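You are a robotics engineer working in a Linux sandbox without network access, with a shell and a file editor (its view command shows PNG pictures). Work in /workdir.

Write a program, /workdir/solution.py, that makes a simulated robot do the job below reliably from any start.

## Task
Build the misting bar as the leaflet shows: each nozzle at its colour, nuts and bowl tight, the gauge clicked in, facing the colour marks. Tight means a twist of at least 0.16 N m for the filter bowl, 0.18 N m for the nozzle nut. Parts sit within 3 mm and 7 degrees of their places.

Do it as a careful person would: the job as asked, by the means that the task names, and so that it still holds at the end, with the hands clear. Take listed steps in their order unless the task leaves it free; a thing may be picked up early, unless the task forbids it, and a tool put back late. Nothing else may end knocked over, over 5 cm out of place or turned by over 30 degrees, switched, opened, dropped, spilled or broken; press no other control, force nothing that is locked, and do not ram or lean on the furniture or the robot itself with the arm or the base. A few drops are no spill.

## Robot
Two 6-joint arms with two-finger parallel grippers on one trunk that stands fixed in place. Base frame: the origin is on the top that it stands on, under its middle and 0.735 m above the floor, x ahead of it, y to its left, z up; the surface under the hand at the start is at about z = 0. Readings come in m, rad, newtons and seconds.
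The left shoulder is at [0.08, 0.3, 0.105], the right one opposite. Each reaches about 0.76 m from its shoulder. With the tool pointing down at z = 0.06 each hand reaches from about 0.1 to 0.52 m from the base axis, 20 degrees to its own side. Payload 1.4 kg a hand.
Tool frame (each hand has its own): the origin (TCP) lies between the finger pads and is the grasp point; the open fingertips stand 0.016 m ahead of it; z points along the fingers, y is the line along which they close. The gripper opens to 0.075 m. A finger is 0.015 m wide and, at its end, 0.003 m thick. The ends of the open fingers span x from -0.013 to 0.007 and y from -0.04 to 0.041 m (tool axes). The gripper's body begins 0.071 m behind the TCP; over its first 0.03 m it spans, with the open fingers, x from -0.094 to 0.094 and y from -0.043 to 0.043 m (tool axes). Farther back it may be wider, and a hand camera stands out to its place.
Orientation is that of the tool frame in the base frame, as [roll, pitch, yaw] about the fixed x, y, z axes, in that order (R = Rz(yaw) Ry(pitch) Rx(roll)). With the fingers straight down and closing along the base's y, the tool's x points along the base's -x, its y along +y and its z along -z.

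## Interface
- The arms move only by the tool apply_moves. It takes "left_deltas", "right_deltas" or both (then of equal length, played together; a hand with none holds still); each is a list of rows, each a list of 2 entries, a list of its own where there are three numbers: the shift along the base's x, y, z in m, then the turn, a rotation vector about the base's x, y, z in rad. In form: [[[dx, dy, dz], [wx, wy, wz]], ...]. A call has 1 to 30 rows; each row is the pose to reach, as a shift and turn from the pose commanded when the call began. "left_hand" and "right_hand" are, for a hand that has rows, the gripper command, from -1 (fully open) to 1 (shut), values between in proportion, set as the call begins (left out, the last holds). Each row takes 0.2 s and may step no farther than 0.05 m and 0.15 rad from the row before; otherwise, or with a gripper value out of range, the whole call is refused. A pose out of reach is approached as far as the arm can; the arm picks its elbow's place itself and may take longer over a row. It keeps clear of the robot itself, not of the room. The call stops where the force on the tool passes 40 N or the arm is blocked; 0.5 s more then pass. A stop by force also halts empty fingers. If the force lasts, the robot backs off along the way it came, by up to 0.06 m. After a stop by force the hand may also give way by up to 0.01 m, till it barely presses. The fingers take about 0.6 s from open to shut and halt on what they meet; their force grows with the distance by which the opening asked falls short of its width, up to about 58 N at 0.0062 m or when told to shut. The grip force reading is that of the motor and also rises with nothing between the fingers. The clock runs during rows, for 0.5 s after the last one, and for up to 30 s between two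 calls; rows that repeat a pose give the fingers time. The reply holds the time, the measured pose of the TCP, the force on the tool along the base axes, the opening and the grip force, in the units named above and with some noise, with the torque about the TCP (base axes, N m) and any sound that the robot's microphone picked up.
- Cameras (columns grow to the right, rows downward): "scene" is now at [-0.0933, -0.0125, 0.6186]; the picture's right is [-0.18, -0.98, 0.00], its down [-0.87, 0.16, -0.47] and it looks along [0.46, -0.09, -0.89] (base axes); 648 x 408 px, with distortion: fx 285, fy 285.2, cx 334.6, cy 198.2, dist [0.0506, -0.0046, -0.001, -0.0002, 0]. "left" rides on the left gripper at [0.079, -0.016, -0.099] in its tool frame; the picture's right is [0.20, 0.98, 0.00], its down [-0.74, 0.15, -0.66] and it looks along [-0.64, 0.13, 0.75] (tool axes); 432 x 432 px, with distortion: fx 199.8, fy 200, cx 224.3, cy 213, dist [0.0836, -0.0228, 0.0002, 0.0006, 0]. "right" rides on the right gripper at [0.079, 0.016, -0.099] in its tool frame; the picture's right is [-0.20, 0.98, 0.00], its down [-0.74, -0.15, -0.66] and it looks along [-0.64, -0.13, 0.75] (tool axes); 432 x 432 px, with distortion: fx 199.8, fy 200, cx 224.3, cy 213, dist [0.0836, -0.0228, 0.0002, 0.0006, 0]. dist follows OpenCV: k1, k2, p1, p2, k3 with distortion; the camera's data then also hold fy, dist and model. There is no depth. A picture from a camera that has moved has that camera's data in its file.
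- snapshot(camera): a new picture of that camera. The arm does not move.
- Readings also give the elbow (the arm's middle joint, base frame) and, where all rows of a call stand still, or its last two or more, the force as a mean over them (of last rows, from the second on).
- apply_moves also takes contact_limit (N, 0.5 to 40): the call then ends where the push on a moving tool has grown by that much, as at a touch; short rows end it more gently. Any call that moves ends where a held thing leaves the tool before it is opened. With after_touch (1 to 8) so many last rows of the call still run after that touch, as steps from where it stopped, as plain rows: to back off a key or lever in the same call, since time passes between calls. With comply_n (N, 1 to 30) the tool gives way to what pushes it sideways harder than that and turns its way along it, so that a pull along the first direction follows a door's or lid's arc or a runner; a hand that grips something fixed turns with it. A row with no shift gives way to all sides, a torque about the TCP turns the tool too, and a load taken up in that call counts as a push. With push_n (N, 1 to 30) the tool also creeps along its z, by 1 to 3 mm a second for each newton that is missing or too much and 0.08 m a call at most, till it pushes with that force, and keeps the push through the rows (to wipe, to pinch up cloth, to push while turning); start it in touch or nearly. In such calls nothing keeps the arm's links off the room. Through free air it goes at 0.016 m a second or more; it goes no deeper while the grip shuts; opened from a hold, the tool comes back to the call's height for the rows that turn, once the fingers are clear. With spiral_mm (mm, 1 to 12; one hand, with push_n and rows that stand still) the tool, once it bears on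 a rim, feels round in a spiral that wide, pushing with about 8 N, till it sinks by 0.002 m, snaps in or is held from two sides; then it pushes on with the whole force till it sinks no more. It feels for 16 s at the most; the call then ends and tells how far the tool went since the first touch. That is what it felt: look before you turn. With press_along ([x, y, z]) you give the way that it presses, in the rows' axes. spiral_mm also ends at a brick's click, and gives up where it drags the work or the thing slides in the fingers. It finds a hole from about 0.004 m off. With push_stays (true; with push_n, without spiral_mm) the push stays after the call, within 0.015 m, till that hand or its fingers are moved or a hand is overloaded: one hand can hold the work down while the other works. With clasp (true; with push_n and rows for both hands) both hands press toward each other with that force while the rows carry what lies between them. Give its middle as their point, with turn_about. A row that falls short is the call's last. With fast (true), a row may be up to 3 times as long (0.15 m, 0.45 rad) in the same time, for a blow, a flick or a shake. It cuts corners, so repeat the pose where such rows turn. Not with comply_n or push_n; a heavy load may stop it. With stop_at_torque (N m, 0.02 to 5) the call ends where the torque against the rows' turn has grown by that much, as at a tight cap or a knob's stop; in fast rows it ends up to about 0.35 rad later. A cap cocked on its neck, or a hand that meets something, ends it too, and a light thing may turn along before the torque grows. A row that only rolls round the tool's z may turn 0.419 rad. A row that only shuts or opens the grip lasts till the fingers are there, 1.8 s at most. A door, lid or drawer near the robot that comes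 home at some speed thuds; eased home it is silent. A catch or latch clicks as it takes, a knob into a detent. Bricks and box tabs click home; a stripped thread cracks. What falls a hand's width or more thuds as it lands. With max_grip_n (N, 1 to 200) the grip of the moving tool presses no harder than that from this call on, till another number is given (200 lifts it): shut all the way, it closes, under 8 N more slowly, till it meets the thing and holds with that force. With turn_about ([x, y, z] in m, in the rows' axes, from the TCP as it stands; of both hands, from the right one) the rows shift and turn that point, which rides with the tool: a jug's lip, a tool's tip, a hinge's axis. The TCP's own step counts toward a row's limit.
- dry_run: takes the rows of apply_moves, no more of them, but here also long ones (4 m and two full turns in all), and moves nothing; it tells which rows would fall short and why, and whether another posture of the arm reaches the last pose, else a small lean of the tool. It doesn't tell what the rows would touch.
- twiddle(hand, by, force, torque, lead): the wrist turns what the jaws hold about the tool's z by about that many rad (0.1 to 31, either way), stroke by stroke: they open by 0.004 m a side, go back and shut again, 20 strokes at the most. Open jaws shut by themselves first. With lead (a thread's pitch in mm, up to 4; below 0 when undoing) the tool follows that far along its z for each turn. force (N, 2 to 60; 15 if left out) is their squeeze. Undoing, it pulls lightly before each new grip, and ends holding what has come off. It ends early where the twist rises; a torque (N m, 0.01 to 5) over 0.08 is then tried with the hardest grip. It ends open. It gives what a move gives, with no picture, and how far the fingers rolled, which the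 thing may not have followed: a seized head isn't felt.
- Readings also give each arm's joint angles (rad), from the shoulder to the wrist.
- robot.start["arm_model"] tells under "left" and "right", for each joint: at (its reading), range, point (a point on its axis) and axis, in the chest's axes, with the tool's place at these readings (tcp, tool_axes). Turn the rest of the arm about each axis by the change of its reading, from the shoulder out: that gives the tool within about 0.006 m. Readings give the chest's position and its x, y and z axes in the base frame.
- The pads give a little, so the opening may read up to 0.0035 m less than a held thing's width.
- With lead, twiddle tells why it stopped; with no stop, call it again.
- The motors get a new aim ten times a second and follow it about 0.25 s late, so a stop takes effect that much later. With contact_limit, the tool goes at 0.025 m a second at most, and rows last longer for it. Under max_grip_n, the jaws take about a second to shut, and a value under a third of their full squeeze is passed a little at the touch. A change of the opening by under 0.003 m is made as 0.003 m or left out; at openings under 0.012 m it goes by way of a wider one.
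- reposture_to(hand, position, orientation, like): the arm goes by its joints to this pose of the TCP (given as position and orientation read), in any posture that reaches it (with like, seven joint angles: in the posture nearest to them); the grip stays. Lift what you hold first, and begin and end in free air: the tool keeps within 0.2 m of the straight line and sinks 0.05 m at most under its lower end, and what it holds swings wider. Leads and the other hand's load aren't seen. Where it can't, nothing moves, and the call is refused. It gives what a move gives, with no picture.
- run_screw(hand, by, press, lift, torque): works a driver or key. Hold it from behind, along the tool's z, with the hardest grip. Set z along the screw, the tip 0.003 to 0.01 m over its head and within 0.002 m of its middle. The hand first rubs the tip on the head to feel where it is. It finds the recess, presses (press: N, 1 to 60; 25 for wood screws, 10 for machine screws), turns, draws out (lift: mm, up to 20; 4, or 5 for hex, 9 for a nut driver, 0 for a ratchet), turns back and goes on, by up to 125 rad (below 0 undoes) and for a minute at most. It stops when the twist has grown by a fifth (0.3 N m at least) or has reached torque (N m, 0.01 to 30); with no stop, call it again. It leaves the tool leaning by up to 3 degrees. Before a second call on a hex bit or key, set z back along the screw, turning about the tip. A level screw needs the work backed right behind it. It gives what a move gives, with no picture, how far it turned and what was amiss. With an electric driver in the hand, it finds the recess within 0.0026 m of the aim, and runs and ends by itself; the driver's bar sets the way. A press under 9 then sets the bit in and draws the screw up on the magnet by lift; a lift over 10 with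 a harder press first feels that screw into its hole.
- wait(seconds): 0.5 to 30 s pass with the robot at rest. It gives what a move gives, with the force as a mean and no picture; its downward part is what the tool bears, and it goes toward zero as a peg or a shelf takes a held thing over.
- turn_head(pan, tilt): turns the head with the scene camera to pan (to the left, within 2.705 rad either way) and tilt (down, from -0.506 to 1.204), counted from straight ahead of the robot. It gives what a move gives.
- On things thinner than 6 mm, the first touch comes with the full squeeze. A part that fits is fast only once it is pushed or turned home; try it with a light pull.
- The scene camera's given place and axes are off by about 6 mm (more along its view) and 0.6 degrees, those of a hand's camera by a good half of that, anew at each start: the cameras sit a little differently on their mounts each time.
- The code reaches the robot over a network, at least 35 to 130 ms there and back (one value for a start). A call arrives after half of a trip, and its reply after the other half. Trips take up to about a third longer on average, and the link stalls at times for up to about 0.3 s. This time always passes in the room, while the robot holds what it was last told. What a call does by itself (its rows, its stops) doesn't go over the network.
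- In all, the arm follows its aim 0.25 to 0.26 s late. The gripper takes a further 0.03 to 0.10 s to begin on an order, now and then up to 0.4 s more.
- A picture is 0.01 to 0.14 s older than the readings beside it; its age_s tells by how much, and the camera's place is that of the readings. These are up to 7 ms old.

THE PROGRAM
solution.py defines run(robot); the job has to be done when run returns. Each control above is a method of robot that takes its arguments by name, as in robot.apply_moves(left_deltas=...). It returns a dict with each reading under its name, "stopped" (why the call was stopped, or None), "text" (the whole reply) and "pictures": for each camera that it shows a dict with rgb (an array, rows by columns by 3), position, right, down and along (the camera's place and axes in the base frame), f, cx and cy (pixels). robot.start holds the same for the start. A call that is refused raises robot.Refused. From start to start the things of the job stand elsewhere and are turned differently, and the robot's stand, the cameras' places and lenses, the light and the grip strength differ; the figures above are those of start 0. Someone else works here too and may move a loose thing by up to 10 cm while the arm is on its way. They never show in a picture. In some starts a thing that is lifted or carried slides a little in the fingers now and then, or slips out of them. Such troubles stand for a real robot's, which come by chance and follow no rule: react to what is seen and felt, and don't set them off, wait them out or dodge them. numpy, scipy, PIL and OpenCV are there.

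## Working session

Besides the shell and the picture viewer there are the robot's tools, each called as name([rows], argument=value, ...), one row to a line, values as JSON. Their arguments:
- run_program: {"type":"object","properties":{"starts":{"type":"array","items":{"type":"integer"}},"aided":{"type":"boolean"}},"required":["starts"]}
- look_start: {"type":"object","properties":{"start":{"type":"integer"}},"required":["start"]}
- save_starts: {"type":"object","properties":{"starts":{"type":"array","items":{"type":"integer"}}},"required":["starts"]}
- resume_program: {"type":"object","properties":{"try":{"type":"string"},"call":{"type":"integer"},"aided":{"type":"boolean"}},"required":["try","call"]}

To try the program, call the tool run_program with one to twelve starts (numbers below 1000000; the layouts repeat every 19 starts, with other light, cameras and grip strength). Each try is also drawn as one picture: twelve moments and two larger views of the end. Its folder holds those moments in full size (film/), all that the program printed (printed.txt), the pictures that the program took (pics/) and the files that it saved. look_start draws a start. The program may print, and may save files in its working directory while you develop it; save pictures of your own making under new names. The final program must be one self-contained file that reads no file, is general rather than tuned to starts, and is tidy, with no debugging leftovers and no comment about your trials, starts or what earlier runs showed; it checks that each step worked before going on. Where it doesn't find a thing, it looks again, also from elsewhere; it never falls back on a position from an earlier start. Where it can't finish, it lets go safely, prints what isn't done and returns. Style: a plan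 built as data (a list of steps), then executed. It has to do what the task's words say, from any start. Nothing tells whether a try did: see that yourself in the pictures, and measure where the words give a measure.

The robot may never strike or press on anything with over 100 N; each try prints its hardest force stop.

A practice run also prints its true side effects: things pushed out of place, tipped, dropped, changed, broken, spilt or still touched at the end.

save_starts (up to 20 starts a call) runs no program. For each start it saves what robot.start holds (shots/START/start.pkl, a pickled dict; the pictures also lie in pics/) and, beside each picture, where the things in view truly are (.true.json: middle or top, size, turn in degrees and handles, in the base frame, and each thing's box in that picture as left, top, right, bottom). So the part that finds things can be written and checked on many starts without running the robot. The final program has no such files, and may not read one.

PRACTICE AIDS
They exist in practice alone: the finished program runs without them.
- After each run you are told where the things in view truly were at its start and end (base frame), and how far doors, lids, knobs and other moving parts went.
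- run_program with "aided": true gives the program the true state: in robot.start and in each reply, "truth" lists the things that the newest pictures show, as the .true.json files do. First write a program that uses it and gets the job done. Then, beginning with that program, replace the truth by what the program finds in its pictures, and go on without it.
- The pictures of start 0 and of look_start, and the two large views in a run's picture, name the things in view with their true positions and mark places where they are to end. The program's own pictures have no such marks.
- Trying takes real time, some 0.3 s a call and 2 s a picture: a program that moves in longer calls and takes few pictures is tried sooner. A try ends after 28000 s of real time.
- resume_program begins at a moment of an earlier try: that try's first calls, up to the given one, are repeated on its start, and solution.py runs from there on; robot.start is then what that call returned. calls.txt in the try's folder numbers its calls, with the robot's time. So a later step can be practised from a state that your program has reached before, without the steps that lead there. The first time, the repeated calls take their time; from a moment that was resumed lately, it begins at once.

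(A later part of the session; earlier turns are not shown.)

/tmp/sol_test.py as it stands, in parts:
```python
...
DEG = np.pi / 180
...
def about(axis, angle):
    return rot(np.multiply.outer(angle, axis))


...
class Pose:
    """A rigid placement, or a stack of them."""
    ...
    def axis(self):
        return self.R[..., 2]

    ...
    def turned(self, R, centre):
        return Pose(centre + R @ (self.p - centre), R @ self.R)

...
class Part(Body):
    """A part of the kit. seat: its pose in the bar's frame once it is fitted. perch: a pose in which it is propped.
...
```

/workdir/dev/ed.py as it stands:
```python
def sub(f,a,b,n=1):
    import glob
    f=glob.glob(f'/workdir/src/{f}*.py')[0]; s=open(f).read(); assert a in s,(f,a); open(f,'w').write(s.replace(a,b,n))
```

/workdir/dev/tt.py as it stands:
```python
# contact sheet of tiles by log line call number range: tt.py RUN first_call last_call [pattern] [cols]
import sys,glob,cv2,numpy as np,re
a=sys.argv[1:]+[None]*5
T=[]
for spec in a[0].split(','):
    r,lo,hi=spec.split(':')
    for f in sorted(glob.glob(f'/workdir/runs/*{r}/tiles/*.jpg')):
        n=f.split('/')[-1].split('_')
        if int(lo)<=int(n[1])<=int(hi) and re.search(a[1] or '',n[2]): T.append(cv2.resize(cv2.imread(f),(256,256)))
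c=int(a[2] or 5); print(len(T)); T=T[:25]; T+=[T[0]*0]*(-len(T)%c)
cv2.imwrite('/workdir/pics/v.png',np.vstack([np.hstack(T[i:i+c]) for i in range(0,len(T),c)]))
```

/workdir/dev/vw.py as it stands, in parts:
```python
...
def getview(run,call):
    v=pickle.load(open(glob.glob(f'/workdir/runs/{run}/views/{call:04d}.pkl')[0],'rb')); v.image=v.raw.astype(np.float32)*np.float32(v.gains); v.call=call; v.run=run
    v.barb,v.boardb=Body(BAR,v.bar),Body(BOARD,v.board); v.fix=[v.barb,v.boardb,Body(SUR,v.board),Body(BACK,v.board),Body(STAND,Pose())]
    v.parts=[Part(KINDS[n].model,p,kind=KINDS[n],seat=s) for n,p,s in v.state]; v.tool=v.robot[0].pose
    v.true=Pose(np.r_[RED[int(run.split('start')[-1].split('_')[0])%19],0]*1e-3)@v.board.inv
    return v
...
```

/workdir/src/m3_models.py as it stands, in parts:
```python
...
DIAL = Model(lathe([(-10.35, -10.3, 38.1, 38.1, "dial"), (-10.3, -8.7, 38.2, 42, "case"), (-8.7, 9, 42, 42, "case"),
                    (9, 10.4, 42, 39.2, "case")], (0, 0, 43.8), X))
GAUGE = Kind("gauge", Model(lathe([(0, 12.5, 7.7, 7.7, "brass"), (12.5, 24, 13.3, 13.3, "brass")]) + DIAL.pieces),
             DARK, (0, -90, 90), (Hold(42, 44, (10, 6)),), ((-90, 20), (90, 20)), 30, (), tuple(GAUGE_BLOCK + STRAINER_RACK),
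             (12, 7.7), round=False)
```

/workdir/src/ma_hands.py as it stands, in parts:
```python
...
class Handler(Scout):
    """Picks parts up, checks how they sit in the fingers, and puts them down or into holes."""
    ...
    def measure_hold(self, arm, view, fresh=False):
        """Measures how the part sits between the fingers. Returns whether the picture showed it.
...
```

```bash
cd /workdir; cat > /tmp/g4.py <<'E'
import sys; sys.path.insert(0,'/workdir/dev')
from vw import *
S.w=6
for run,c in (('021_start88',807),('021_start77',830)):
    v=getview(run,c); tool=v.tool
    def m(h,fresh=False,cl=.85):
        part=Part(GAUGE.model,Pose(),kind=GAUGE); arm=types.SimpleNamespace(part=part,in_hand=h,as_gripped=h,clearest=cl,tool=v.tool)
        Handler.measure_hold(types.SimpleNamespace(bench=types.SimpleNamespace(world=lambda:v.fix+v.parts)),arm,v,fresh); return arm.in_hand,S.q
    h,q=m(v.held[1]); print(q)
    for a in (-22,-16,-12,-8,8,12,16,22):
        g,q=m(h.turned(about(h.R[:,0],a*DEG),h(DIAL.centre))); print(a,'%.2f'%q,mm(g.p-h.p))
E
python3 /tmp/g4.py; grep -n "def about" -A8 src/m1*
```

```text
0.8512919227769449
-22 0.47 [ -0.3 -16.2  -4.2]
-16 0.51 [ -0.2 -13.7  -3.2]
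-12 0.87 [ 0.4 -0.  -0.7]
-8 0.87 [ 0.4 -0.  -0.7]
8 0.87 [ 0.3 -0.  -0.5]
12 0.86 [ 0.3 -0.  -0.5]
16 0.57 [ 0.6 11.1 -1.6]
22 0.45 [ 0.4 16.9 -3.3]
0.9648614967607965
-22 0.43 [ -1.  -16.5  -2.6]
-16 0.97 [-0.1 -0.   0. ]
-12 0.96 [-0.  0. -0.]
-8 0.96 [-0.  0. -0.]
8 0.94 [ 0.2  0.  -0.2]
12 0.96 [ 0.2  0.  -0.2]
16 0.96 [ 0.2  0.1 -0.2]
22 0.43 [-1.  16.1 -3.5]
32:def about(axis, angle):
33-    return rot(np.multiply.outer(angle, axis))
34-
35-
36-def angle_between(a, b):
37-    return np.arctan2(norm(np.cross(a, b), axis=-1), (a * b).sum(-1))
38-
39-
40-def turn_onto(a, b):
```

```bash
cd /workdir; python3 - <<'E'
import sys; sys.path.insert(0,'dev')
from ed import sub
sub('ma','1 + S.w * (part.kind is GAUGE)','1 + 5 * (part.kind is GAUGE)')
sub('ma','''        Unless it is fresh from the grip, a part that has moved has most likely slid along its own axis."""''','''        Unless it is fresh from the grip, a part that has moved has most likely slid along its own axis.
        The gauge's stem counts as much as its dial, which looks the same however it is turned."""''')
E
for r in runs/021_*; do echo $r $(grep "  push" $r/log.txt | tail -1 | cut -c1-100); done; n=$(grep -n "left the tool" runs/021_start84/log.txt | head -1 | cut -d: -f1); sed -n "$((n-22)),$((n+22))p" runs/021_start84/log.txt | grep -v "  sink\|sight" | cut -c1-200
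```

```text
runs/021_start77 [848 1647s c126] push 24 [-1.9 -0.9 -6.2] [-0.9 -2.3 21.9] True
runs/021_start78 [876 1828s c171] push 24 [-0.4 -1.4 -7. ] [ 0. 0.5 22.2] True
runs/021_start81 [755 1546s c138] push 20 [-1.3 -0.3 -3.6] [ 1.4 0.4 19.9] True
runs/021_start84 [864 1730s c138] push 24 [-0.5 0.3 -5.1] [-0.3 0.2 23.8] True
runs/021_start85 [934 1867s c161] push 20 [-0.9 0.3 -4.2] [ 0.9 0.3 19.4] True
runs/021_start88 [843 1674s c142] push 28 [-2.1 1.6 -6. ] [ 1.1 -1.2 28.3] False
runs/021_start90 [993 2057s c206] push 16 [-0.8 0.7 -3.3] [-2.3 3.9 12.4] True
runs/021_start91 [894 1863s c136] push 20 [-0.2 0.4 -3.6] [-0.3 1.1 18.7] True
runs/021_start92 [803 1682s c143] push 20 [-1.2 -0.1 -4.8] [-0.4 -0.3 17.7] True
runs/021_start93 [1104 2203s c205] push 20 [-1.3 -1.2 -2.7] [ 0.9 0.2 21.1] True
runs/021_start95 [788 1615s c133] push 20 [-0.1 0.8 -3.6] [ 1.2 -1.8 20.1] True
runs/021_start98 [937 1987s c175] push 20 [-0.3 0.1 -2.7] [ 0.1 2.3 17.5] True
[490 876s c105]    trim [-1.1  0.6] [-1.1  0.6]
[492 883s c105]   stroke 28 0.0272 turned 136 [-0.3 -0.3 -1.5] [ 2.9 -1.3  0. ] [0.13 0.17 0.08] 0.08
[494 889s c105]   at [ 0.1 -0.1  1.3]
[494 889s c105]    trim [-0.1  0.1] [-0.1  0.1]
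[496 898s c105]   stroke 28 0.027 turned 136 [ 0.3 -0.3 -0.5] [ 5.7 -4.7  2.6] [-0.11 -0.07  0.08] 0.08
[498 904s c105]   at [ 2.2 -2.4  0.8]
[499 907s c105]    trim [-2.2  2.3] [3, 5] [ 0.6 -0.5] [ 0.6 -0.5]
[501 914s c106]   stroke 28 0.0277 turned 135 [ 0.5  0.5 -2.5] [ 4.2 -3.5  1.5] [-0.08 -0.11  0.1 ] 0.1
[503 920s c106]   at [-2.1  2.8  0.6]
[504 923s c106]    trim [ 2.1 -2.8] [3, 4] [-0.4  0.5] [-0.4  0.5]
[506 930s c106]   stroke 28 0.0279 turned 136 [ 0.5 -0.2  0.1] [ 6.8 -5.7  4.6] [0.05 0.15 0.09] 0.09
[508 937s c106]   at [ 0.2 -0.3 -1.4]
[508 937s c106]    trim [-0.3  0.3] [-0.3  0.3]
[510 943s c106]   stroke 28 0.0281 turned 136 [ 0.3  0.4 -3.1] [ 3.1 -1.8  0.1] [-0.09 -0.13  0.11] 0.11
[512 949s c106]   at [-1.   0.2  0.7]
[512 949s c106]    trim [ 1.  -0.2] [ 1.  -0.2]
[514 956s c106]   stroke 28 0.0281 turned 136 [ 0.7  0.7 -1.2] [ 5.4 -3.8  3.2] [0.01 0.04 0.09] 0.09
[516 962s c106]   at [ 1.7 -0.7  0.4]
[516 962s c106]    trim [-1.6  0.7] [-1.6  0.7]
[518 969s c106]   stroke 28 0.0277 turned 136 [-0.1 -0.9 -1.5] [ 4.2 -4.2  3.4] [0.02 0.1  0.12] 0.12
[520 975s c106]   at [-1.1  0.4  2.3]
[520 975s c106]    trim [ 1.2 -0.5] [ 1.2 -0.5]
[522 983s c106]   <apply_moves> stopped in row 16 (left hand): the held thing left the tool 
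[522 983s c106] !!! the left arm was stopped: stopped in row 16 (left hand): the held thing left the tool
[524 986s c106] ===== nut screwed over the red nozzle
[529 996s c106] inspect 1 0.86 [-0.3  0.7 -0.7] True nut [375.7  -7.3  81.8] tip 0 | err [0.7 0.7 2.8] tilt 0 yaw -141.0 true [375.  -8.  79.]
[529 996s c107] stroke left 160 tilt 10
[533 1008s c107]   at [-2.9  1.8 -3.9]
[534 1011s c107]    trim [ 2.7 -1.6] [3, 4] [-0.2 -0.2] [-0.2 -0.2]
[537 1014s c107]   <apply_moves> stopped in row 4 (left hand): the torque grew by the amount asked 
[537 1014s c107]   stroke 28 0.0279 turned 5 [ 2.9  0.3 -3.5] [0.1 0.3 0.1] [-0.04  0.01 -0.19] inf
[539 1019s c107]   at [-0.1  0.4  1.4]
[539 1019s c107]    trim [ 0.1 -0.5] [ 0.1 -0.5]
[541 1028s c107]   <apply_moves> stopped in row 17 (left hand): the torque grew by the amount asked 
[541 1028s c107]   stroke 40 0.0269 turned 15 [ 0.9 -0.5  1.1] [-0.4 -0.3  0.8] [ 0.09 -0.03  0.  ] inf
[544 1031s c107] inspect 1 0.88 [ 0.4 -0.   0.4] True nut [376.3  -8.1  79.5] tip 0 | err [ 1.3 -0.1  0.5] tilt 0 yaw -146.0 true [375.  -8.  79.]
[544 1031s c108] ===== nut screwed over the yellow nozzle
[544 1031s c108] --- leg right tilt 15 style 1 (0, 0) total 0.4 [-0.06  0.34  1.8   0.78  1.49 -0.23] goal
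[547 1037s c108] cal right 0.55 62 [2.1] 15 1 
[547 1037s c108] recheck 1.82 nut [ 416.4 -318.8   19.8] tip 0 | err [-0.6  0.2 -0.2] tilt 0 yaw 169.0 true [ 417. -319.   20.]
[549 1039s c108] last 0.97 nut [ 415.2 -319.2   19.8] tip 0 | err [-1.8 -0.2 -0.2] tilt 0 yaw 169.0 true [ 417. -319.   20.]
[550 1042s c108]    trim [-0.6  1.2] [3, 4] [-0.4  0.3] [-0.4  0.3]
```

```bash
cd /workdir; n=$(grep -n "blocked" runs/021_start78/log.txt | head -1 | cut -d: -f1); sed -n "$((n-12)),$((n+12))p" runs/021_start78/log.txt | grep -v "  sink\|sight" | cut -c1-260; grep -h "^\[.*  <" runs/021_*/log.txt | grep -v "torque\|heard" | cut -c1-200 | head -30
```

```text
[797 1655s c149] recheck 1.80 gauge [183.1  15.2  20.1] tip 89 | err [0.1 0.2 1.1] tilt 90 yaw -150.0 true [183.  15.  19.]
[797 1655s c149] !!! has moved
[797 1655s c150] --- leg left tilt -55 style 2 (0, 0) total 4.8 [ 1.22 -0.2   2.47  0.25  1.64  0.16] (array([197.6, 151.5,  17.7]), True)
[801 1671s c150] cal left 0.77 432 [1.4] 22 0 
[801 1671s c151] recheck 0.72 gauge [187.5  16.6  18.1] tip 90 | err [ 4.5  1.6 -0.9] tilt 90 yaw -150.0 true [183.  15.  19.]
[801 1671s c151] !!! has moved
[801 1671s c153] --- leg right tilt 60 style 4 (0, 0) total 5.0 [ 1.53  0.73  1.4   1.31  1.94 -0.77] (array([197.6, 151.5,  17.7]), True)
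[805 1687s c153] cal right 0.66 163 [3.9] 23 0 
[805 1687s c154] recheck 1.82 gauge [182.9  15.3  19.8] tip 89 | err [-0.1  0.3  0.8] tilt 90 yaw -150.0 true [183.  15.  19.]
[805 1687s c154] !!! has moved
[805 1687s c155] --- leg left tilt -55 style 2 (0, 0) total 4.9 [ 1.22 -0.2   2.47  0.25  1.64  0.16] (array([197.6, 151.5,  17.7]), True)
[807 1696s c156]   <apply_moves>  right hand out of reach, approached as far as the arm can: row 10 (row 10: the arm can't take that pose from this posture; short by 0.029 m and 0.052 rad)
[808 1698s c156] !!! the right arm was stopped: blocked
[808 1698s c156] ===== gauge clicked in, facing the marks
[808 1698s c158] --- leg left tilt -55 style 2 (0, 0) total 6.4 [ 1.22 -0.2   2.47  0.25  1.64  0.16] (array([197.6, 151.5,  17.7]), True)
[811 1706s c158] cal left 0.75 450 [1.] 23 0 
[811 1706s c159] recheck 0.76 gauge [187.6  16.2  18.8] tip 90 | err [ 4.6  1.2 -0.2] tilt 90 yaw -150.0 true [183.  15.  19.]
[811 1706s c159] !!! has moved
[811 1706s c161] --- leg right tilt 60 style 4 (0, 0) total 4.8 [ 1.53  0.73  1.41  1.31  1.94 -0.77] (array([197.6, 151.5,  17.7]), True)
[815 1720s c161] cal right 0.66 182 [3.2] 24 0 
[815 1720s c161] recheck 1.82 gauge [183.1  15.2  19.6] tip 89 | err [0.1 0.2 0.6] tilt 90 yaw -150.0 true [183.  15.  19.]
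[815 1720s c161] !!! has moved
[815 1720s c162] --- leg left tilt -55 style 2 (0, 0) total 6.4 [ 1.23 -0.2   2.47  0.24  1.65  0.16] (array([197.6, 151.5,  17.7]), True)
[819 1735s c163] cal left 0.76 436 [1.] 24 0 
[819 1735s c164] recheck 0.74 gauge [185.   14.1  18.7] tip 90 | err [ 2.  -0.9 -0.3] tilt 90 yaw -150.0 true [183.  15.  19.]
[807 1696s c156]   <apply_moves>  right hand out of reach, approached as far as the arm can: row 10 (row 10: the arm can't take that pose from this posture; short by 0.029 m and 0.052 rad)
[522 983s c106]   <apply_moves> stopped in row 16 (left hand): the held thing left the tool 
```

```bash
cd /workdir; grep -n "gauge\|leg" runs/021_start78/log.txt | awk -F'[][ ]' '$2>760' | grep -v held | cut -c1-190 | head -40; python3 dev/tt.py "021_start78:780:835" "recheck|doubt" 6
```

```text
819:[772 1605s c138] ===== gauge clicked in, facing the marks
820:[772 1605s c142] --- leg left tilt -85 style 2 (1, 25) total 7.0 [0.12 0.49 1.58 0.95 1.56 0.35] (array([205. , -20.1,  19.3]), False)
822:[775 1614s c142] recheck 1.33 gauge [441.8 238.   17.5] tip 89 | err [ 0.8  0.  -1.5] tilt 90 yaw -103.0 true [441. 238.  19.]
823:[777 1616s c142] last 0.58 gauge [442.4 238.4  17.9] tip 89 | err [ 1.4  0.4 -1.1] tilt 90 yaw -103.0 true [441. 238.  19.]
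835:[791 1638s c145] --- leg left tilt -55 style 2 (0, 0) total 5.0 [ 1.22 -0.2   2.48  0.22  1.64  0.15] (array([197.6, 151.5,  17.7]), True)
837:[793 1642s c146] recheck 0.78 gauge [187.5  16.2  18.8] tip 90 | err [ 4.5  1.2 -0.2] tilt 90 yaw -150.0 true [183.  15.  19.]
839:[793 1642s c148] --- leg right tilt 60 style 4 (0, 0) total 4.8 [ 1.53  0.73  1.41  1.3   1.94 -0.78] (array([197.6, 151.5,  17.7]), True)
841:[797 1655s c149] recheck 1.80 gauge [183.1  15.2  20.1] tip 89 | err [0.1 0.2 1.1] tilt 90 yaw -150.0 true [183.  15.  19.]
843:[797 1655s c150] --- leg left tilt -55 style 2 (0, 0) total 4.8 [ 1.22 -0.2   2.47  0.25  1.64  0.16] (array([197.6, 151.5,  17.7]), True)
845:[801 1671s c151] recheck 0.72 gauge [187.5  16.6  18.1] tip 90 | err [ 4.5  1.6 -0.9] tilt 90 yaw -150.0 true [183.  15.  19.]
847:[801 1671s c153] --- leg right tilt 60 style 4 (0, 0) total 5.0 [ 1.53  0.73  1.4   1.31  1.94 -0.77] (array([197.6, 151.5,  17.7]), True)
849:[805 1687s c154] recheck 1.82 gauge [182.9  15.3  19.8] tip 89 | err [-0.1  0.3  0.8] tilt 90 yaw -150.0 true [183.  15.  19.]
851:[805 1687s c155] --- leg left tilt -55 style 2 (0, 0) total 4.9 [ 1.22 -0.2   2.47  0.25  1.64  0.16] (array([197.6, 151.5,  17.7]), True)
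854:[808 1698s c156] ===== gauge clicked in, facing the marks
855:[808 1698s c158] --- leg left tilt -55 style 2 (0, 0) total 6.4 [ 1.22 -0.2   2.47  0.25  1.64  0.16] (array([197.6, 151.5,  17.7]), True)
857:[811 1706s c159] recheck 0.76 gauge [187.6  16.2  18.8] tip 90 | err [ 4.6  1.2 -0.2] tilt 90 yaw -150.0 true [183.  15.  19.]
859:[811 1706s c161] --- leg right tilt 60 style 4 (0, 0) total 4.8 [ 1.53  0.73  1.41  1.31  1.94 -0.77] (array([197.6, 151.5,  17.7]), True)
861:[815 1720s c161] recheck 1.82 gauge [183.1  15.2  19.6] tip 89 | err [0.1 0.2 0.6] tilt 90 yaw -150.0 true [183.  15.  19.]
863:[815 1720s c162] --- leg left tilt -55 style 2 (0, 0) total 6.4 [ 1.23 -0.2   2.47  0.24  1.65  0.16] (array([197.6, 151.5,  17.7]), True)
865:[819 1735s c164] recheck 0.74 gauge [185.   14.1  18.7] tip 90 | err [ 2.  -0.9 -0.3] tilt 90 yaw -150.0 true [183.  15.  19.]
866:[821 1738s c164] last 0.95 gauge [185.   14.   19.1] tip 90 | err [ 2.  -1.   0.1] tilt 90 yaw -150.0 true [183.  15.  19.]
896:[846 1780s c166] --- leg right tilt 20 style 1 (0, 0) total 0.4 [1.31 0.63 1.2  0.91 1.64 0.28] goal
898:[849 1791s c167] recheck 1.36 gauge [198.6 154.3  48.8] tip 9 | err [ 0.6 -0.7 -0.2] tilt 10 yaw -30.0 true [198. 155.  49.]
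899:[851 1794s c167] last 0.70 gauge [198.8 154.8  49.4] tip 9 | err [ 0.8 -0.2  0.4] tilt 10 yaw -30.0 true [198. 155.  49.]
11
```

View /workdir/pics/v.png

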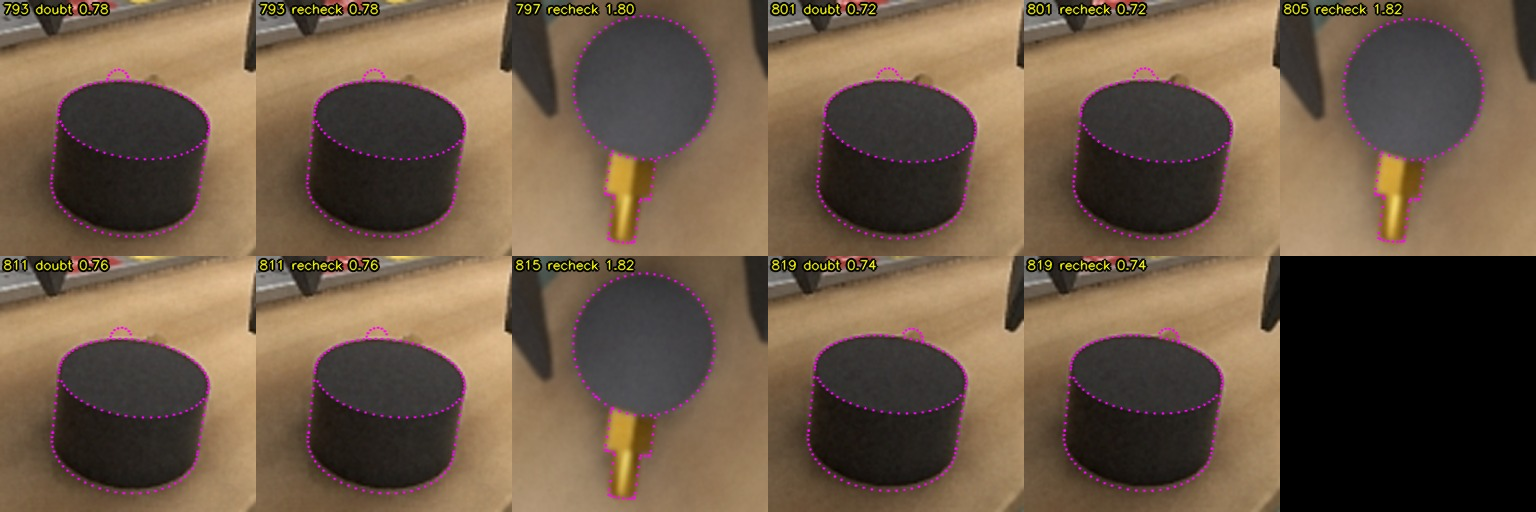

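```bash
cd /workdir; python3 - <<'E'
import sys; sys.path.insert(0,'dev')
from ed import sub
sub('m5','- 8 * bool(angle), turned','- 25 * bool(angle), turned')
E
awk -F'[][ ]' '$2>50 && $2<440' runs/021_start93/log.txt | grep -v "  sink\|sight\|\] cal \|trim\|scrub\|missing\|line up\|  at \|stroke " | cut -c1-185 | head -120
```

```text
[63 141s c20] rig [ 0.605 -0.413 -0.585 -2.621  1.27   3.449] [-5.7 -9.6  1.6  1.4  4.5 -3.9] [ 0.098 -0.148 -0.047] [ 0.3  0.3 -1.5]
[63 141s c27] found 1.37 bowl [295.9 259.9  33.2] tip 93 | err [ 0.9 -0.1  0.2] tilt 93 yaw 87.0 true [295. 260.  33.]
[63 141s c28] found 1.48 strainer [301.3 120.1  19.8] tip 1 | err [ 0.3  0.1 -0.2] tilt 0 yaw -150.0 true [301. 120.  20.]
[63 141s c28] found 1.72 strainer [147.8 246.   10.4] tip 0 | err [-0.2  1.  -0.6] tilt 0 yaw 56.0 true [148. 245.  11.]
[63 141s c29] found 1.50 screen [146.1 111.6  11.1] tip 91 | err [ 1.1 -0.4  0.1] tilt 90 yaw -99.0 true [145. 112.  11.]
[63 141s c29] found 1.82 nut [ 348.9 -483.1   19.3] tip 0 | err [-0.1 -0.1 -0.7] tilt 0 yaw -154.0 true [ 349. -483.   20.]
[63 141s c30] found 1.41 blue nozzle [ 281.5 -384.7   24.7] tip 1 | err [ 0.5  0.3 -0.3] tilt 0 yaw -121.0 true [ 281. -385.   25.]
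[63 141s c30] found 1.62 yellow nozzle [ 219.3 -353.5   25.6] tip 0 | err [0.3 0.5 0.6] tilt 0 yaw -98.0 true [ 219. -354.   25.]
[63 141s c30] found 1.82 green nozzle [ 219.8 -496.3   25.9] tip 0 | err [ 0.8 -0.3  0.9] tilt 0 yaw 80.0 true [ 219. -496.   25.]
[63 141s c31] found 1.81 strainer [356.3 174.   19.5] tip 0 | err [ 0.3  0.  -0.5] tilt 0 yaw 46.0 true [356. 174.  20.]
[63 141s c32] found 1.59 nut [ 341.1 -356.6   20.1] tip 0 | err [0.1 0.4 0.1] tilt 0 yaw 119.0 true [ 341. -357.   20.]
[63 141s c33] found 1.79 red nozzle [ 290.3 -463.9   24.8] tip 0 | err [ 0.3  0.1 -0.2] tilt 0 yaw 51.0 true [ 290. -464.   25.]
[63 141s c33] found 1.82 strainer [350.5 217.9  19.4] tip 0 | err [ 0.5 -0.1 -0.6] tilt 0 yaw 81.0 true [350. 218.  20.]
[63 141s c35] found 1.81 gauge [504.5 165.6  17.6] tip 92 | err [ 0.5 -0.4 -1.4] tilt 90 yaw -160.0 true [504. 166.  19.]
[63 141s c36] found 1.82 nut [ 485.4 -352.9   17.8] tip 1 | err [ 0.4  0.1 -2.2] tilt 0 yaw -52.0 true [ 485. -353.   20.]
[63 141s c36] found 1.80 nut [ 490.4 -461.5   17.7] tip 1 | err [ 0.4 -0.5 -2.3] tilt 0 yaw -114.0 true [ 490. -461.   20.]
[63 141s c36] ===== screen in the filter head
[63 141s c38] --- leg right tilt -65 style 2 (0, 0) total 4.2 [ 1.21  0.69  1.31  1.28  1.1  -1.84] (array([239.9, -65.9,   9. ]), False)
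[66 172s c39] recheck -2.86 screen [146.1 111.5  11.5] tip 90 | err [ 1.1 -0.5  0.5] tilt 90 yaw -99.0 true [145. 112.  11.]
[66 172s c39] GONE -0.37 strainer [147.8 246.   10.4] tip 0 | err [-0.2  1.  -0.6] tilt 0 yaw 56.0 true [148. 245.  11.]
[66 172s c39] found 1.06 strainer [142.9 252.8  10.4] tip 39 | err [-5.1  7.8 -0.6] tilt 0 yaw 56.0 true [148. 245.  11.]
[66 172s c40] found 1.25 screen [ 28.6 140.   11.5] tip 90 | err [-16.4   5.   -0.5] tilt 90 yaw -118.0 true [ 45. 135.  12.]
[66 172s c40] !!! the screen is not where it was
[66 172s c40] ===== screen in the filter head
[66 172s c42] --- leg right tilt -105 style 2 (0, 0) total 6.4 [1.46 0.55 1.62 0.9  1.31 1.96] (array([262.6, -19.1,  20.4]), False)
[69 184s c43] recheck 1.57 screen [ 47.1 134.9  13. ] tip 88 | err [ 2.1 -0.1  1. ] tilt 90 yaw -118.0 true [ 45. 135.  12.]
[69 184s c43] GONE -0.80 strainer [142.9 252.8  10.4] tip 39 | err [-5.1  7.8 -0.6] tilt 0 yaw 56.0 true [148. 245.  11.]
[69 184s c43] !!! has moved
[69 184s c46] --- leg right tilt -100 style 2 (0, 0) total 5.7 [1.43 0.56 1.57 0.97 1.35 1.9 ] (array([262.6, -19.1,  20.4]), False)
[71 188s c46] recheck 1.61 screen [ 46.8 134.4  12.3] tip 88 | err [ 1.8 -0.6  0.3] tilt 90 yaw -118.0 true [ 45. 135.  12.]
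[71 188s c46] found 1.41 strainer [153.  249.6  10.5] tip 0 | err [ 5.   4.6 -0.5] tilt 0 yaw 56.0 true [148. 245.  11.]
[73 190s c46] last 0.72 screen [ 47.4 134.   13. ] tip 88 | err [ 2.4 -1.   1. ] tilt 90 yaw -118.0 true [ 45. 135.  12.]
[80 200s c46] pick at [0.5 0.3 1.4] [ 0.6 -0.3  1. ]
[81 201s c46] gripped 0.022 0.022600000000000002
[83 203s c46]    doubt hold 0.77 3.0
[83 203s c48] held 0.77 [ 2.1 -0.3 -1.1] [ 0.   1.8 -0.1] screen [ 45.4 134.   45.9] tip 86 | err [1.4 1.  4.9] tilt 90 yaw -117.0 true [ 44. 133.  41.]
[85 208s c48] held 0.78 [ 0.2  0.  -0. ] [ 0.   0.4 -0. ] screen [238.8   0.2  44.1] tip 90 | err [0.8 1.2 1.1] tilt 94 yaw -134.0 true [238.  -1.  43.]
[88 212s c48] put down 2.0 tip 90
[90 214s c49] --- leg right tilt 50 style 2 (0, 0) total 2.8 [ 1.45  0.68  1.61  1.22  2.18 -1.11] goal
[93 222s c49] recheck 1.24 screen [234.2   0.6  21.4] tip 90 | err [0.2 0.6 0.4] tilt 90 yaw -120.0 true [234.   0.  21.]
[95 224s c49] last 0.69 screen [234.9   0.9  17.1] tip 92 | err [ 0.9  0.9 -3.9] tilt 90 yaw -120.0 true [234.   0.  21.]
[101 236s c50] pick at [ 3.8 -1.6  6.2] [-1.3  0.2  1.7]
[101 236s c50] gripped 0.0346 0.022600000000000002
[103 239s c50] !!! the fingers missed the screen
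[103 239s c50] ===== screen in the filter head
[103 239s c53] --- leg left tilt -90 style 2 (0, 0) total 5.2 [1.   0.41 1.72 1.   1.61 0.51] (array([262.7, -39.1,  20.4]), False)
[106 254s c54] recheck 1.76 screen [233.9  -0.5  21.5] tip 87 | err [-0.1 -0.5  1.5] tilt 90 yaw -120.0 true [234.   0.  20.]
[108 257s c54] last 0.78 screen [233.8   0.1  21.7] tip 87 | err [-0.2  0.1  1.7] tilt 90 yaw -120.0 true [234.   0.  20.]
[111 263s c54] pick at [-0.7  0.9  0.6] [-0.3 -0.2 -2.1]
[112 264s c54] gripped 0.022 0.022600000000000002
[114 266s c54]    doubt hold 0.74 0.4
[114 266s c56] held 0.74 [-0.4  0.1  0.2] [ 0.  -0.1 -0.3] screen [234.5   0.5  49.8] tip 87 | err [0.5 0.5 1.8] tilt 91 yaw -123.0 true [234.   0.  48.]
[116 269s c56]    doubt hold 0.66 0.1
[116 269s c57] held 0.66 [ 0.   0.1 -0.2] [-0.  -0.1 -0.1] screen [238.3 -17.3  50.3] tip 92 | err [ 0.3 -0.3  1.3] tilt 95 yaw -137.0 true [238. -17.  49.]
[120 276s c57] put down 1.5 tip 89
[122 278s c58] --- leg right tilt 50 style 2 (0, 0) total 2.8 [ 1.44  0.61  1.71  1.18  2.18 -1.12] goal
[125 290s c58] recheck 1.19 screen [235.5 -16.   21.4] tip 89 | err [0.5 0.  0.4] tilt 90 yaw -121.0 true [235. -16.  21.]
[127 292s c59] last 0.86 screen [236.5 -15.4  19.4] tip 87 | err [ 1.5  0.6 -1.6] tilt 90 yaw -121.0 true [235. -16.  21.]
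[131 300s c59] pick at [0.  0.7 2.5] [-1.4 -3.5 -0.5]
[132 301s c59] gripped 0.022 0.022600000000000002
[134 302s c59] held 0.82 [-0.9 -1.   0.6] [ 0.6 -0.4 -0.4] screen [235.9 -12.9  48. ] tip 87 | err [ 0.9  1.1 -2. ] tilt 90 yaw -118.0 true [235. -14.  50.]
[136 308s c59]    doubt hold 0.63 0.6
[136 308s c61] held 0.63 [-0.8  0.2  0.5] [-0.1 -0.8  0.1] screen [373.2  20.4 126.1] tip 3 | err [ 4.2  3.4 -0.9] tilt 1 yaw -139.0 true [369.  17. 127.]
[136 308s c61]   over [-2.6  0.3 -0. ] turn 0.5 lean 0 tool 46
[139 313s c61] held 0.60 [-0.  -0.   0.1] [ 0.  -0.  -0.1] screen [373.4  21.6 114.3] tip 2 | err [3.4 4.6 0.3] tilt 2 yaw -139.0 true [370.  17. 114.]
[144 321s c61] held 0.63 [-0.1  0.1  0.1] [-0.1 -0.1  0.2] screen [374.5  21.  109.8] tip 1 | err [ 2.5  5.  -0.2] tilt 2 yaw -140.0 true [372.  16. 110.]
[144 321s c62]   tap 0
[147 325s c62]   sunk 0.9 [ 0.6 -0.9 -0.9] bearing 2.6 False
[156 338s c62]   sunk 10.9 [  6.1   2.3 -10.9] bearing 0.5 True
[157 338s c62] held 0.64 [0.5 0.2 0.4] [-0.1 -0.6  0. ] screen [379.5  24.4  95. ] tip 1 | err [ 4.5  4.4 -1. ] tilt 2 yaw -140.0 true [375.  20.  96.]
[160 341s c62] inspect 1 0.68 [ 0.1 -0.4  1. ] True screen [376.1  19.2  96. ] tip 1 | err [1.1 0.2 1. ] tilt 0 yaw -140.0 true [375.  19.  95.]
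[160 341s c63] ===== bowl screwed over the screen
[160 341s c64] --- leg left tilt -60 style 1 (0, 0) total 4.4 [ 0.02 -0.03  2.21  1.01  1.02 -1.56] (array([259.9, -65.8,   9.1]), False)
[162 349s c65] recheck -2.69 bowl [295.8 260.8  32.5] tip 93 | err [ 0.8  0.8 -0.5] tilt 93 yaw 87.0 true [295. 260.  33.]
[162 349s c66] found 1.10 bowl [338.2 261.   33.8] tip 92 | err [-0.8  1.   0.8] tilt 93 yaw 2.0 true [339. 260.  33.]
[162 349s c66] !!! the bowl is not where it was
[162 349s c66] ===== bowl screwed over the screen
[162 349s c67] --- leg left tilt -60 style 1 (0, 0) total 5.5 [ 0.03  0.08  2.09  0.92  1.04 -1.38] (array([259.9, -65.8,   9.1]), False)
[164 353s c68] recheck 1.21 bowl [339.2 258.6  34.1] tip 91 | err [ 0.2 -1.4  1.1] tilt 93 yaw 2.0 true [339. 260.  33.]
[166 355s c68] last 0.57 bowl [339.  260.4  33.8] tip 92 | err [0.  0.4 0.8] tilt 93 yaw 2.0 true [339. 260.  33.]
[169 361s c68] pick at [-1.   0.4 -0.1] [1.4 0.7 1. ]
[170 363s c68] gripped 0.0472 0.0485
[172 364s c68]    doubt hold 0.73 0.6
[172 364s c70] held 0.73 [ 0.2 -0.3 -0.3] [0.3 0.3 0.6] bowl [339.5 260.9  63.1] tip 92 | err [-0.5  1.9  1.1] tilt 93 yaw 3.0 true [340. 259.  62.]
[175 376s c70]    doubt hold 0.61 0.3
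[175 376s c72] held 0.61 [0.4 0.  0.2] [0.  0.3 0. ] bowl [256.7 -58.6  67.1] tip 20 | err [-0.3 -0.6  4.1] tilt 21 yaw -60.0 true [257. -58.  63.]
[179 383s c72] put down 4.1 tip 20
[181 386s c73] --- leg left tilt 20 style 2 (0, 0) total 0.3 [1.06 0.4  1.65 0.76 1.59 0.06] goal
[183 391s c73] recheck 0.97 bowl [241.  -71.5  39.1] tip 1 | err [ 1.  -1.5  0.1] tilt 0 yaw -43.0 true [240. -70.  39.]
[183 391s c73] !!! has moved
[183 391s c74] --- leg left tilt 20 style 2 (0, 0) total 0.3 [1.1  0.42 1.63 0.77 1.57 0.06] goal
[185 394s c74] recheck 0.88 bowl [241.3 -71.6  40. ] tip 1 | err [ 1.3 -0.6  1. ] tilt 0 yaw -42.0 true [240. -71.  39.]
[187 396s c74] last 0.40 bowl [241.  -71.7  39.6] tip 1 | err [ 1.  -0.7  0.6] tilt 0 yaw -42.0 true [240. -71.  39.]
[190 400s c74] pick at [ 0.7  0.1 -1.4] [0.6 0.  0. ]
[191 402s c74] gripped 0.0432 0.042
[193 403s c75]    doubt hold 0.17 1.5
[193 403s c76] held 0.17 [ 1.1 -0.4 -0.9] [ 0.8  2.7 -0.3] bowl [243.2 -72.   69.1] tip 1 | err [ 2.2 -1.  21.1] tilt 1 yaw -39.0 true [241. -71.  48.]
[195 407s c76]    doubt hold 0.17 1.0
[195 407s c78] held 0.17 [ 0.6 -0.2 -0.9] [ 0.6  1.1 -0.2] bowl [374.8  24.4 162.8] tip 8 | err [ 0.8  0.4 18.8] tilt 7 yaw -27.0 true [374.  24. 144.]
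[195 407s c78]   over [ 2.   1.9 -0. ] turn 0.1 lean 0 tool 19
[198 411s c78]    doubt hold 0.13 1.2
[198 411s c80] held 0.13 [ 0.8 -0.4 -1. ] [ 0.7  1.7 -0.3] bowl [376.   24.3 156.3] tip 7 | err [ 2.   0.3 18.3] tilt 6 yaw -27.0 true [374.  24. 138.]
[200 417s c81]    doubt hold 0.14 0.9
[200 417s c82] held 0.14 [ 0.6 -0.4 -0.8] [ 0.8  1.2 -0.3] bowl [375.   23.5 156.3] tip 7 | err [ 3.   1.5 19.3] tilt 6 yaw -25.0 true [372.  22. 137.]
[203 423s c83]    doubt hold 0.21 1.1
[203 423s c85] held 0.21 [ 0.1 -0.1  0.7] [ 0.9 -1.3 -0.2] bowl [377.   20.4 125.3] tip 2 | err [ 2.   0.4 18.3] tilt 0 yaw -23.0 true [375.  20. 107.]
[209 437s c85]    doubt hold 0.21 1.2
[209 437s c87] held 0.21 [-0.2 -0.2  0.7] [ 0.9 -1.8 -0.2] bowl [376.8  20.3 126.2] tip 2 | err [ 1.8  0.3 19.2] tilt 0 yaw -23.0 true [375.  20. 107.]
[215 451s c88]    doubt hold 0.20 0.8
[215 451s c89] held 0.20 [ 0.1 -0.3  0.5] [ 1.  -0.7 -0.3] bowl [376.9  20.8 125.8] tip 2 | err [ 1.9  0.8 18.8] tilt 0 yaw -23.0 true [375.  20. 107.]
[215 451s c89]   tap 0
[217 456s c90]   sunk -17.2 [ 1.8 -1.9 17.2] bearing 2.8 False
[226 472s c90]   sunk -17.4 [ 1.  -3.8 17.4] bearing 2.7 True
[235 488s c90]   sunk -17.7 [ 0.9 -3.9 17.7] bearing 3.3 True
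[244 503s c90]    doubt hold 0.17 1.1
[244 503s c91] held 0.17 [ 0.4 -0.5 -0.9] [ 1.1  1.3 -0.4] bowl [376.6  18.3 125.9] tip 2 | err [ 1.6 -0.7 18.9] tilt 1 yaw -23.0 true [375.  19. 107.]
[244 503s c91]   touch [ 2.5 -2.2 17.5] [ 14.9 -13.3 -17.5]
[247 507s c92]    doubt hold 0.21 0.9
[247 507s c93] held 0.21 [-0.  -0.2  0.6] [ 0.9 -1.2 -0.2] bowl [377.1  18.7 126.2] tip 2 | err [ 2.1 -0.3 19.2] tilt 1 yaw -23.0 true [375.  19. 107.]
[253 521s c93]    doubt hold 0.19 0.6
```

```bash
cd /workdir; awk -F'[][ ]' '$2>253 && $2<400' runs/021_start93/log.txt | grep -v "  sink\|sight\|\] cal \|trim\|scrub\|missing\|line up\|  at \|stroke \|doubt" | cut -c1-185 | sed -n '14,50p'; python3 dev/tt.py "021_start93:90:101,021_start93:172:203" "recheck|last|held" 6
```

```text
[321 650s c104]   sunk -17.9 [ 2.6 -3.1 17.9] bearing 2.9 True
[331 667s c106] held 0.21 [-0.1 -0.   0.8] [ 0.7 -1.6 -0.1] bowl [378.2  18.  126. ] tip 3 | err [ 2.2 -1.  19. ] tilt 2 yaw -21.0 true [376.  19. 107.]
[331 667s c106]   touch [ 3.1 -2.4 17.8] [ 15.  -12.9 -17.8]
[334 671s c108] held 0.21 [-0.2 -0.1  0.5] [ 0.8 -1.5 -0.1] bowl [378.6  18.7 126.4] tip 2 | err [ 2.6 -0.3 19.4] tilt 2 yaw -21.0 true [376.  19. 107.]
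[340 684s c110] held 0.19 [ 0.1 -0.1 -0.3] [ 0.9 -0.5 -0.2] bowl [379.1  20.  126.1] tip 2 | err [ 3.1 -0.  19.1] tilt 2 yaw -23.0 true [376.  20. 107.]
[346 698s c112] held 0.19 [ 0.1 -0.1 -0.3] [ 0.9 -0.6 -0.2] bowl [379.2  19.8 125.4] tip 2 | err [ 3.2 -0.2 18.4] tilt 2 yaw -23.0 true [376.  20. 107.]
[346 698s c112]   tap 3
[348 703s c112]   sunk -18.5 [ 2.6 -2.5 18.5] bearing 3.3 False
[357 719s c112]   sunk -18.4 [ 1.1 -4.4 18.4] bearing 3.0 True
[366 736s c113]   sunk -18.5 [ 1.3 -4.7 18.5] bearing 2.1 True
[374 748s c114] held 0.19 [-0.3 -0.2 -0.4] [ 1.  -1.1 -0.2] bowl [379.7  18.5 126. ] tip 2 | err [ 3.7 -0.5 19. ] tilt 2 yaw -23.0 true [376.  19. 107.]
[374 748s c115]   touch [ 2.9 -2.6 18.2] [ 14.8 -13.4 -18.2]
[377 753s c117] held 0.19 [-0.2 -0.1 -0.4] [ 0.9 -0.9 -0.2] bowl [379.6  18.9 125.9] tip 2 | err [ 3.6 -0.1 18.9] tilt 2 yaw -23.0 true [376.  19. 107.]
[383 767s c119] held 0.19 [ 0.2 -0.2 -0.6] [ 0.8 -0.  -0.2] bowl [379.1  18.8 126.6] tip 2 | err [ 3.1 -0.2 19.6] tilt 2 yaw -22.0 true [376.  19. 107.]
[389 781s c121] held 0.20 [-0.4  0.   0.2] [ 0.8 -1.5 -0.1] bowl [379.4  18.9 125.8] tip 2 | err [ 3.4 -0.1 18.8] tilt 2 yaw -21.0 true [376.  19. 107.]
[389 781s c121]   tap 4
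[391 786s c121]   sunk -18.6 [ 2.5 -3.2 18.6] bearing 3.0 False
12
```

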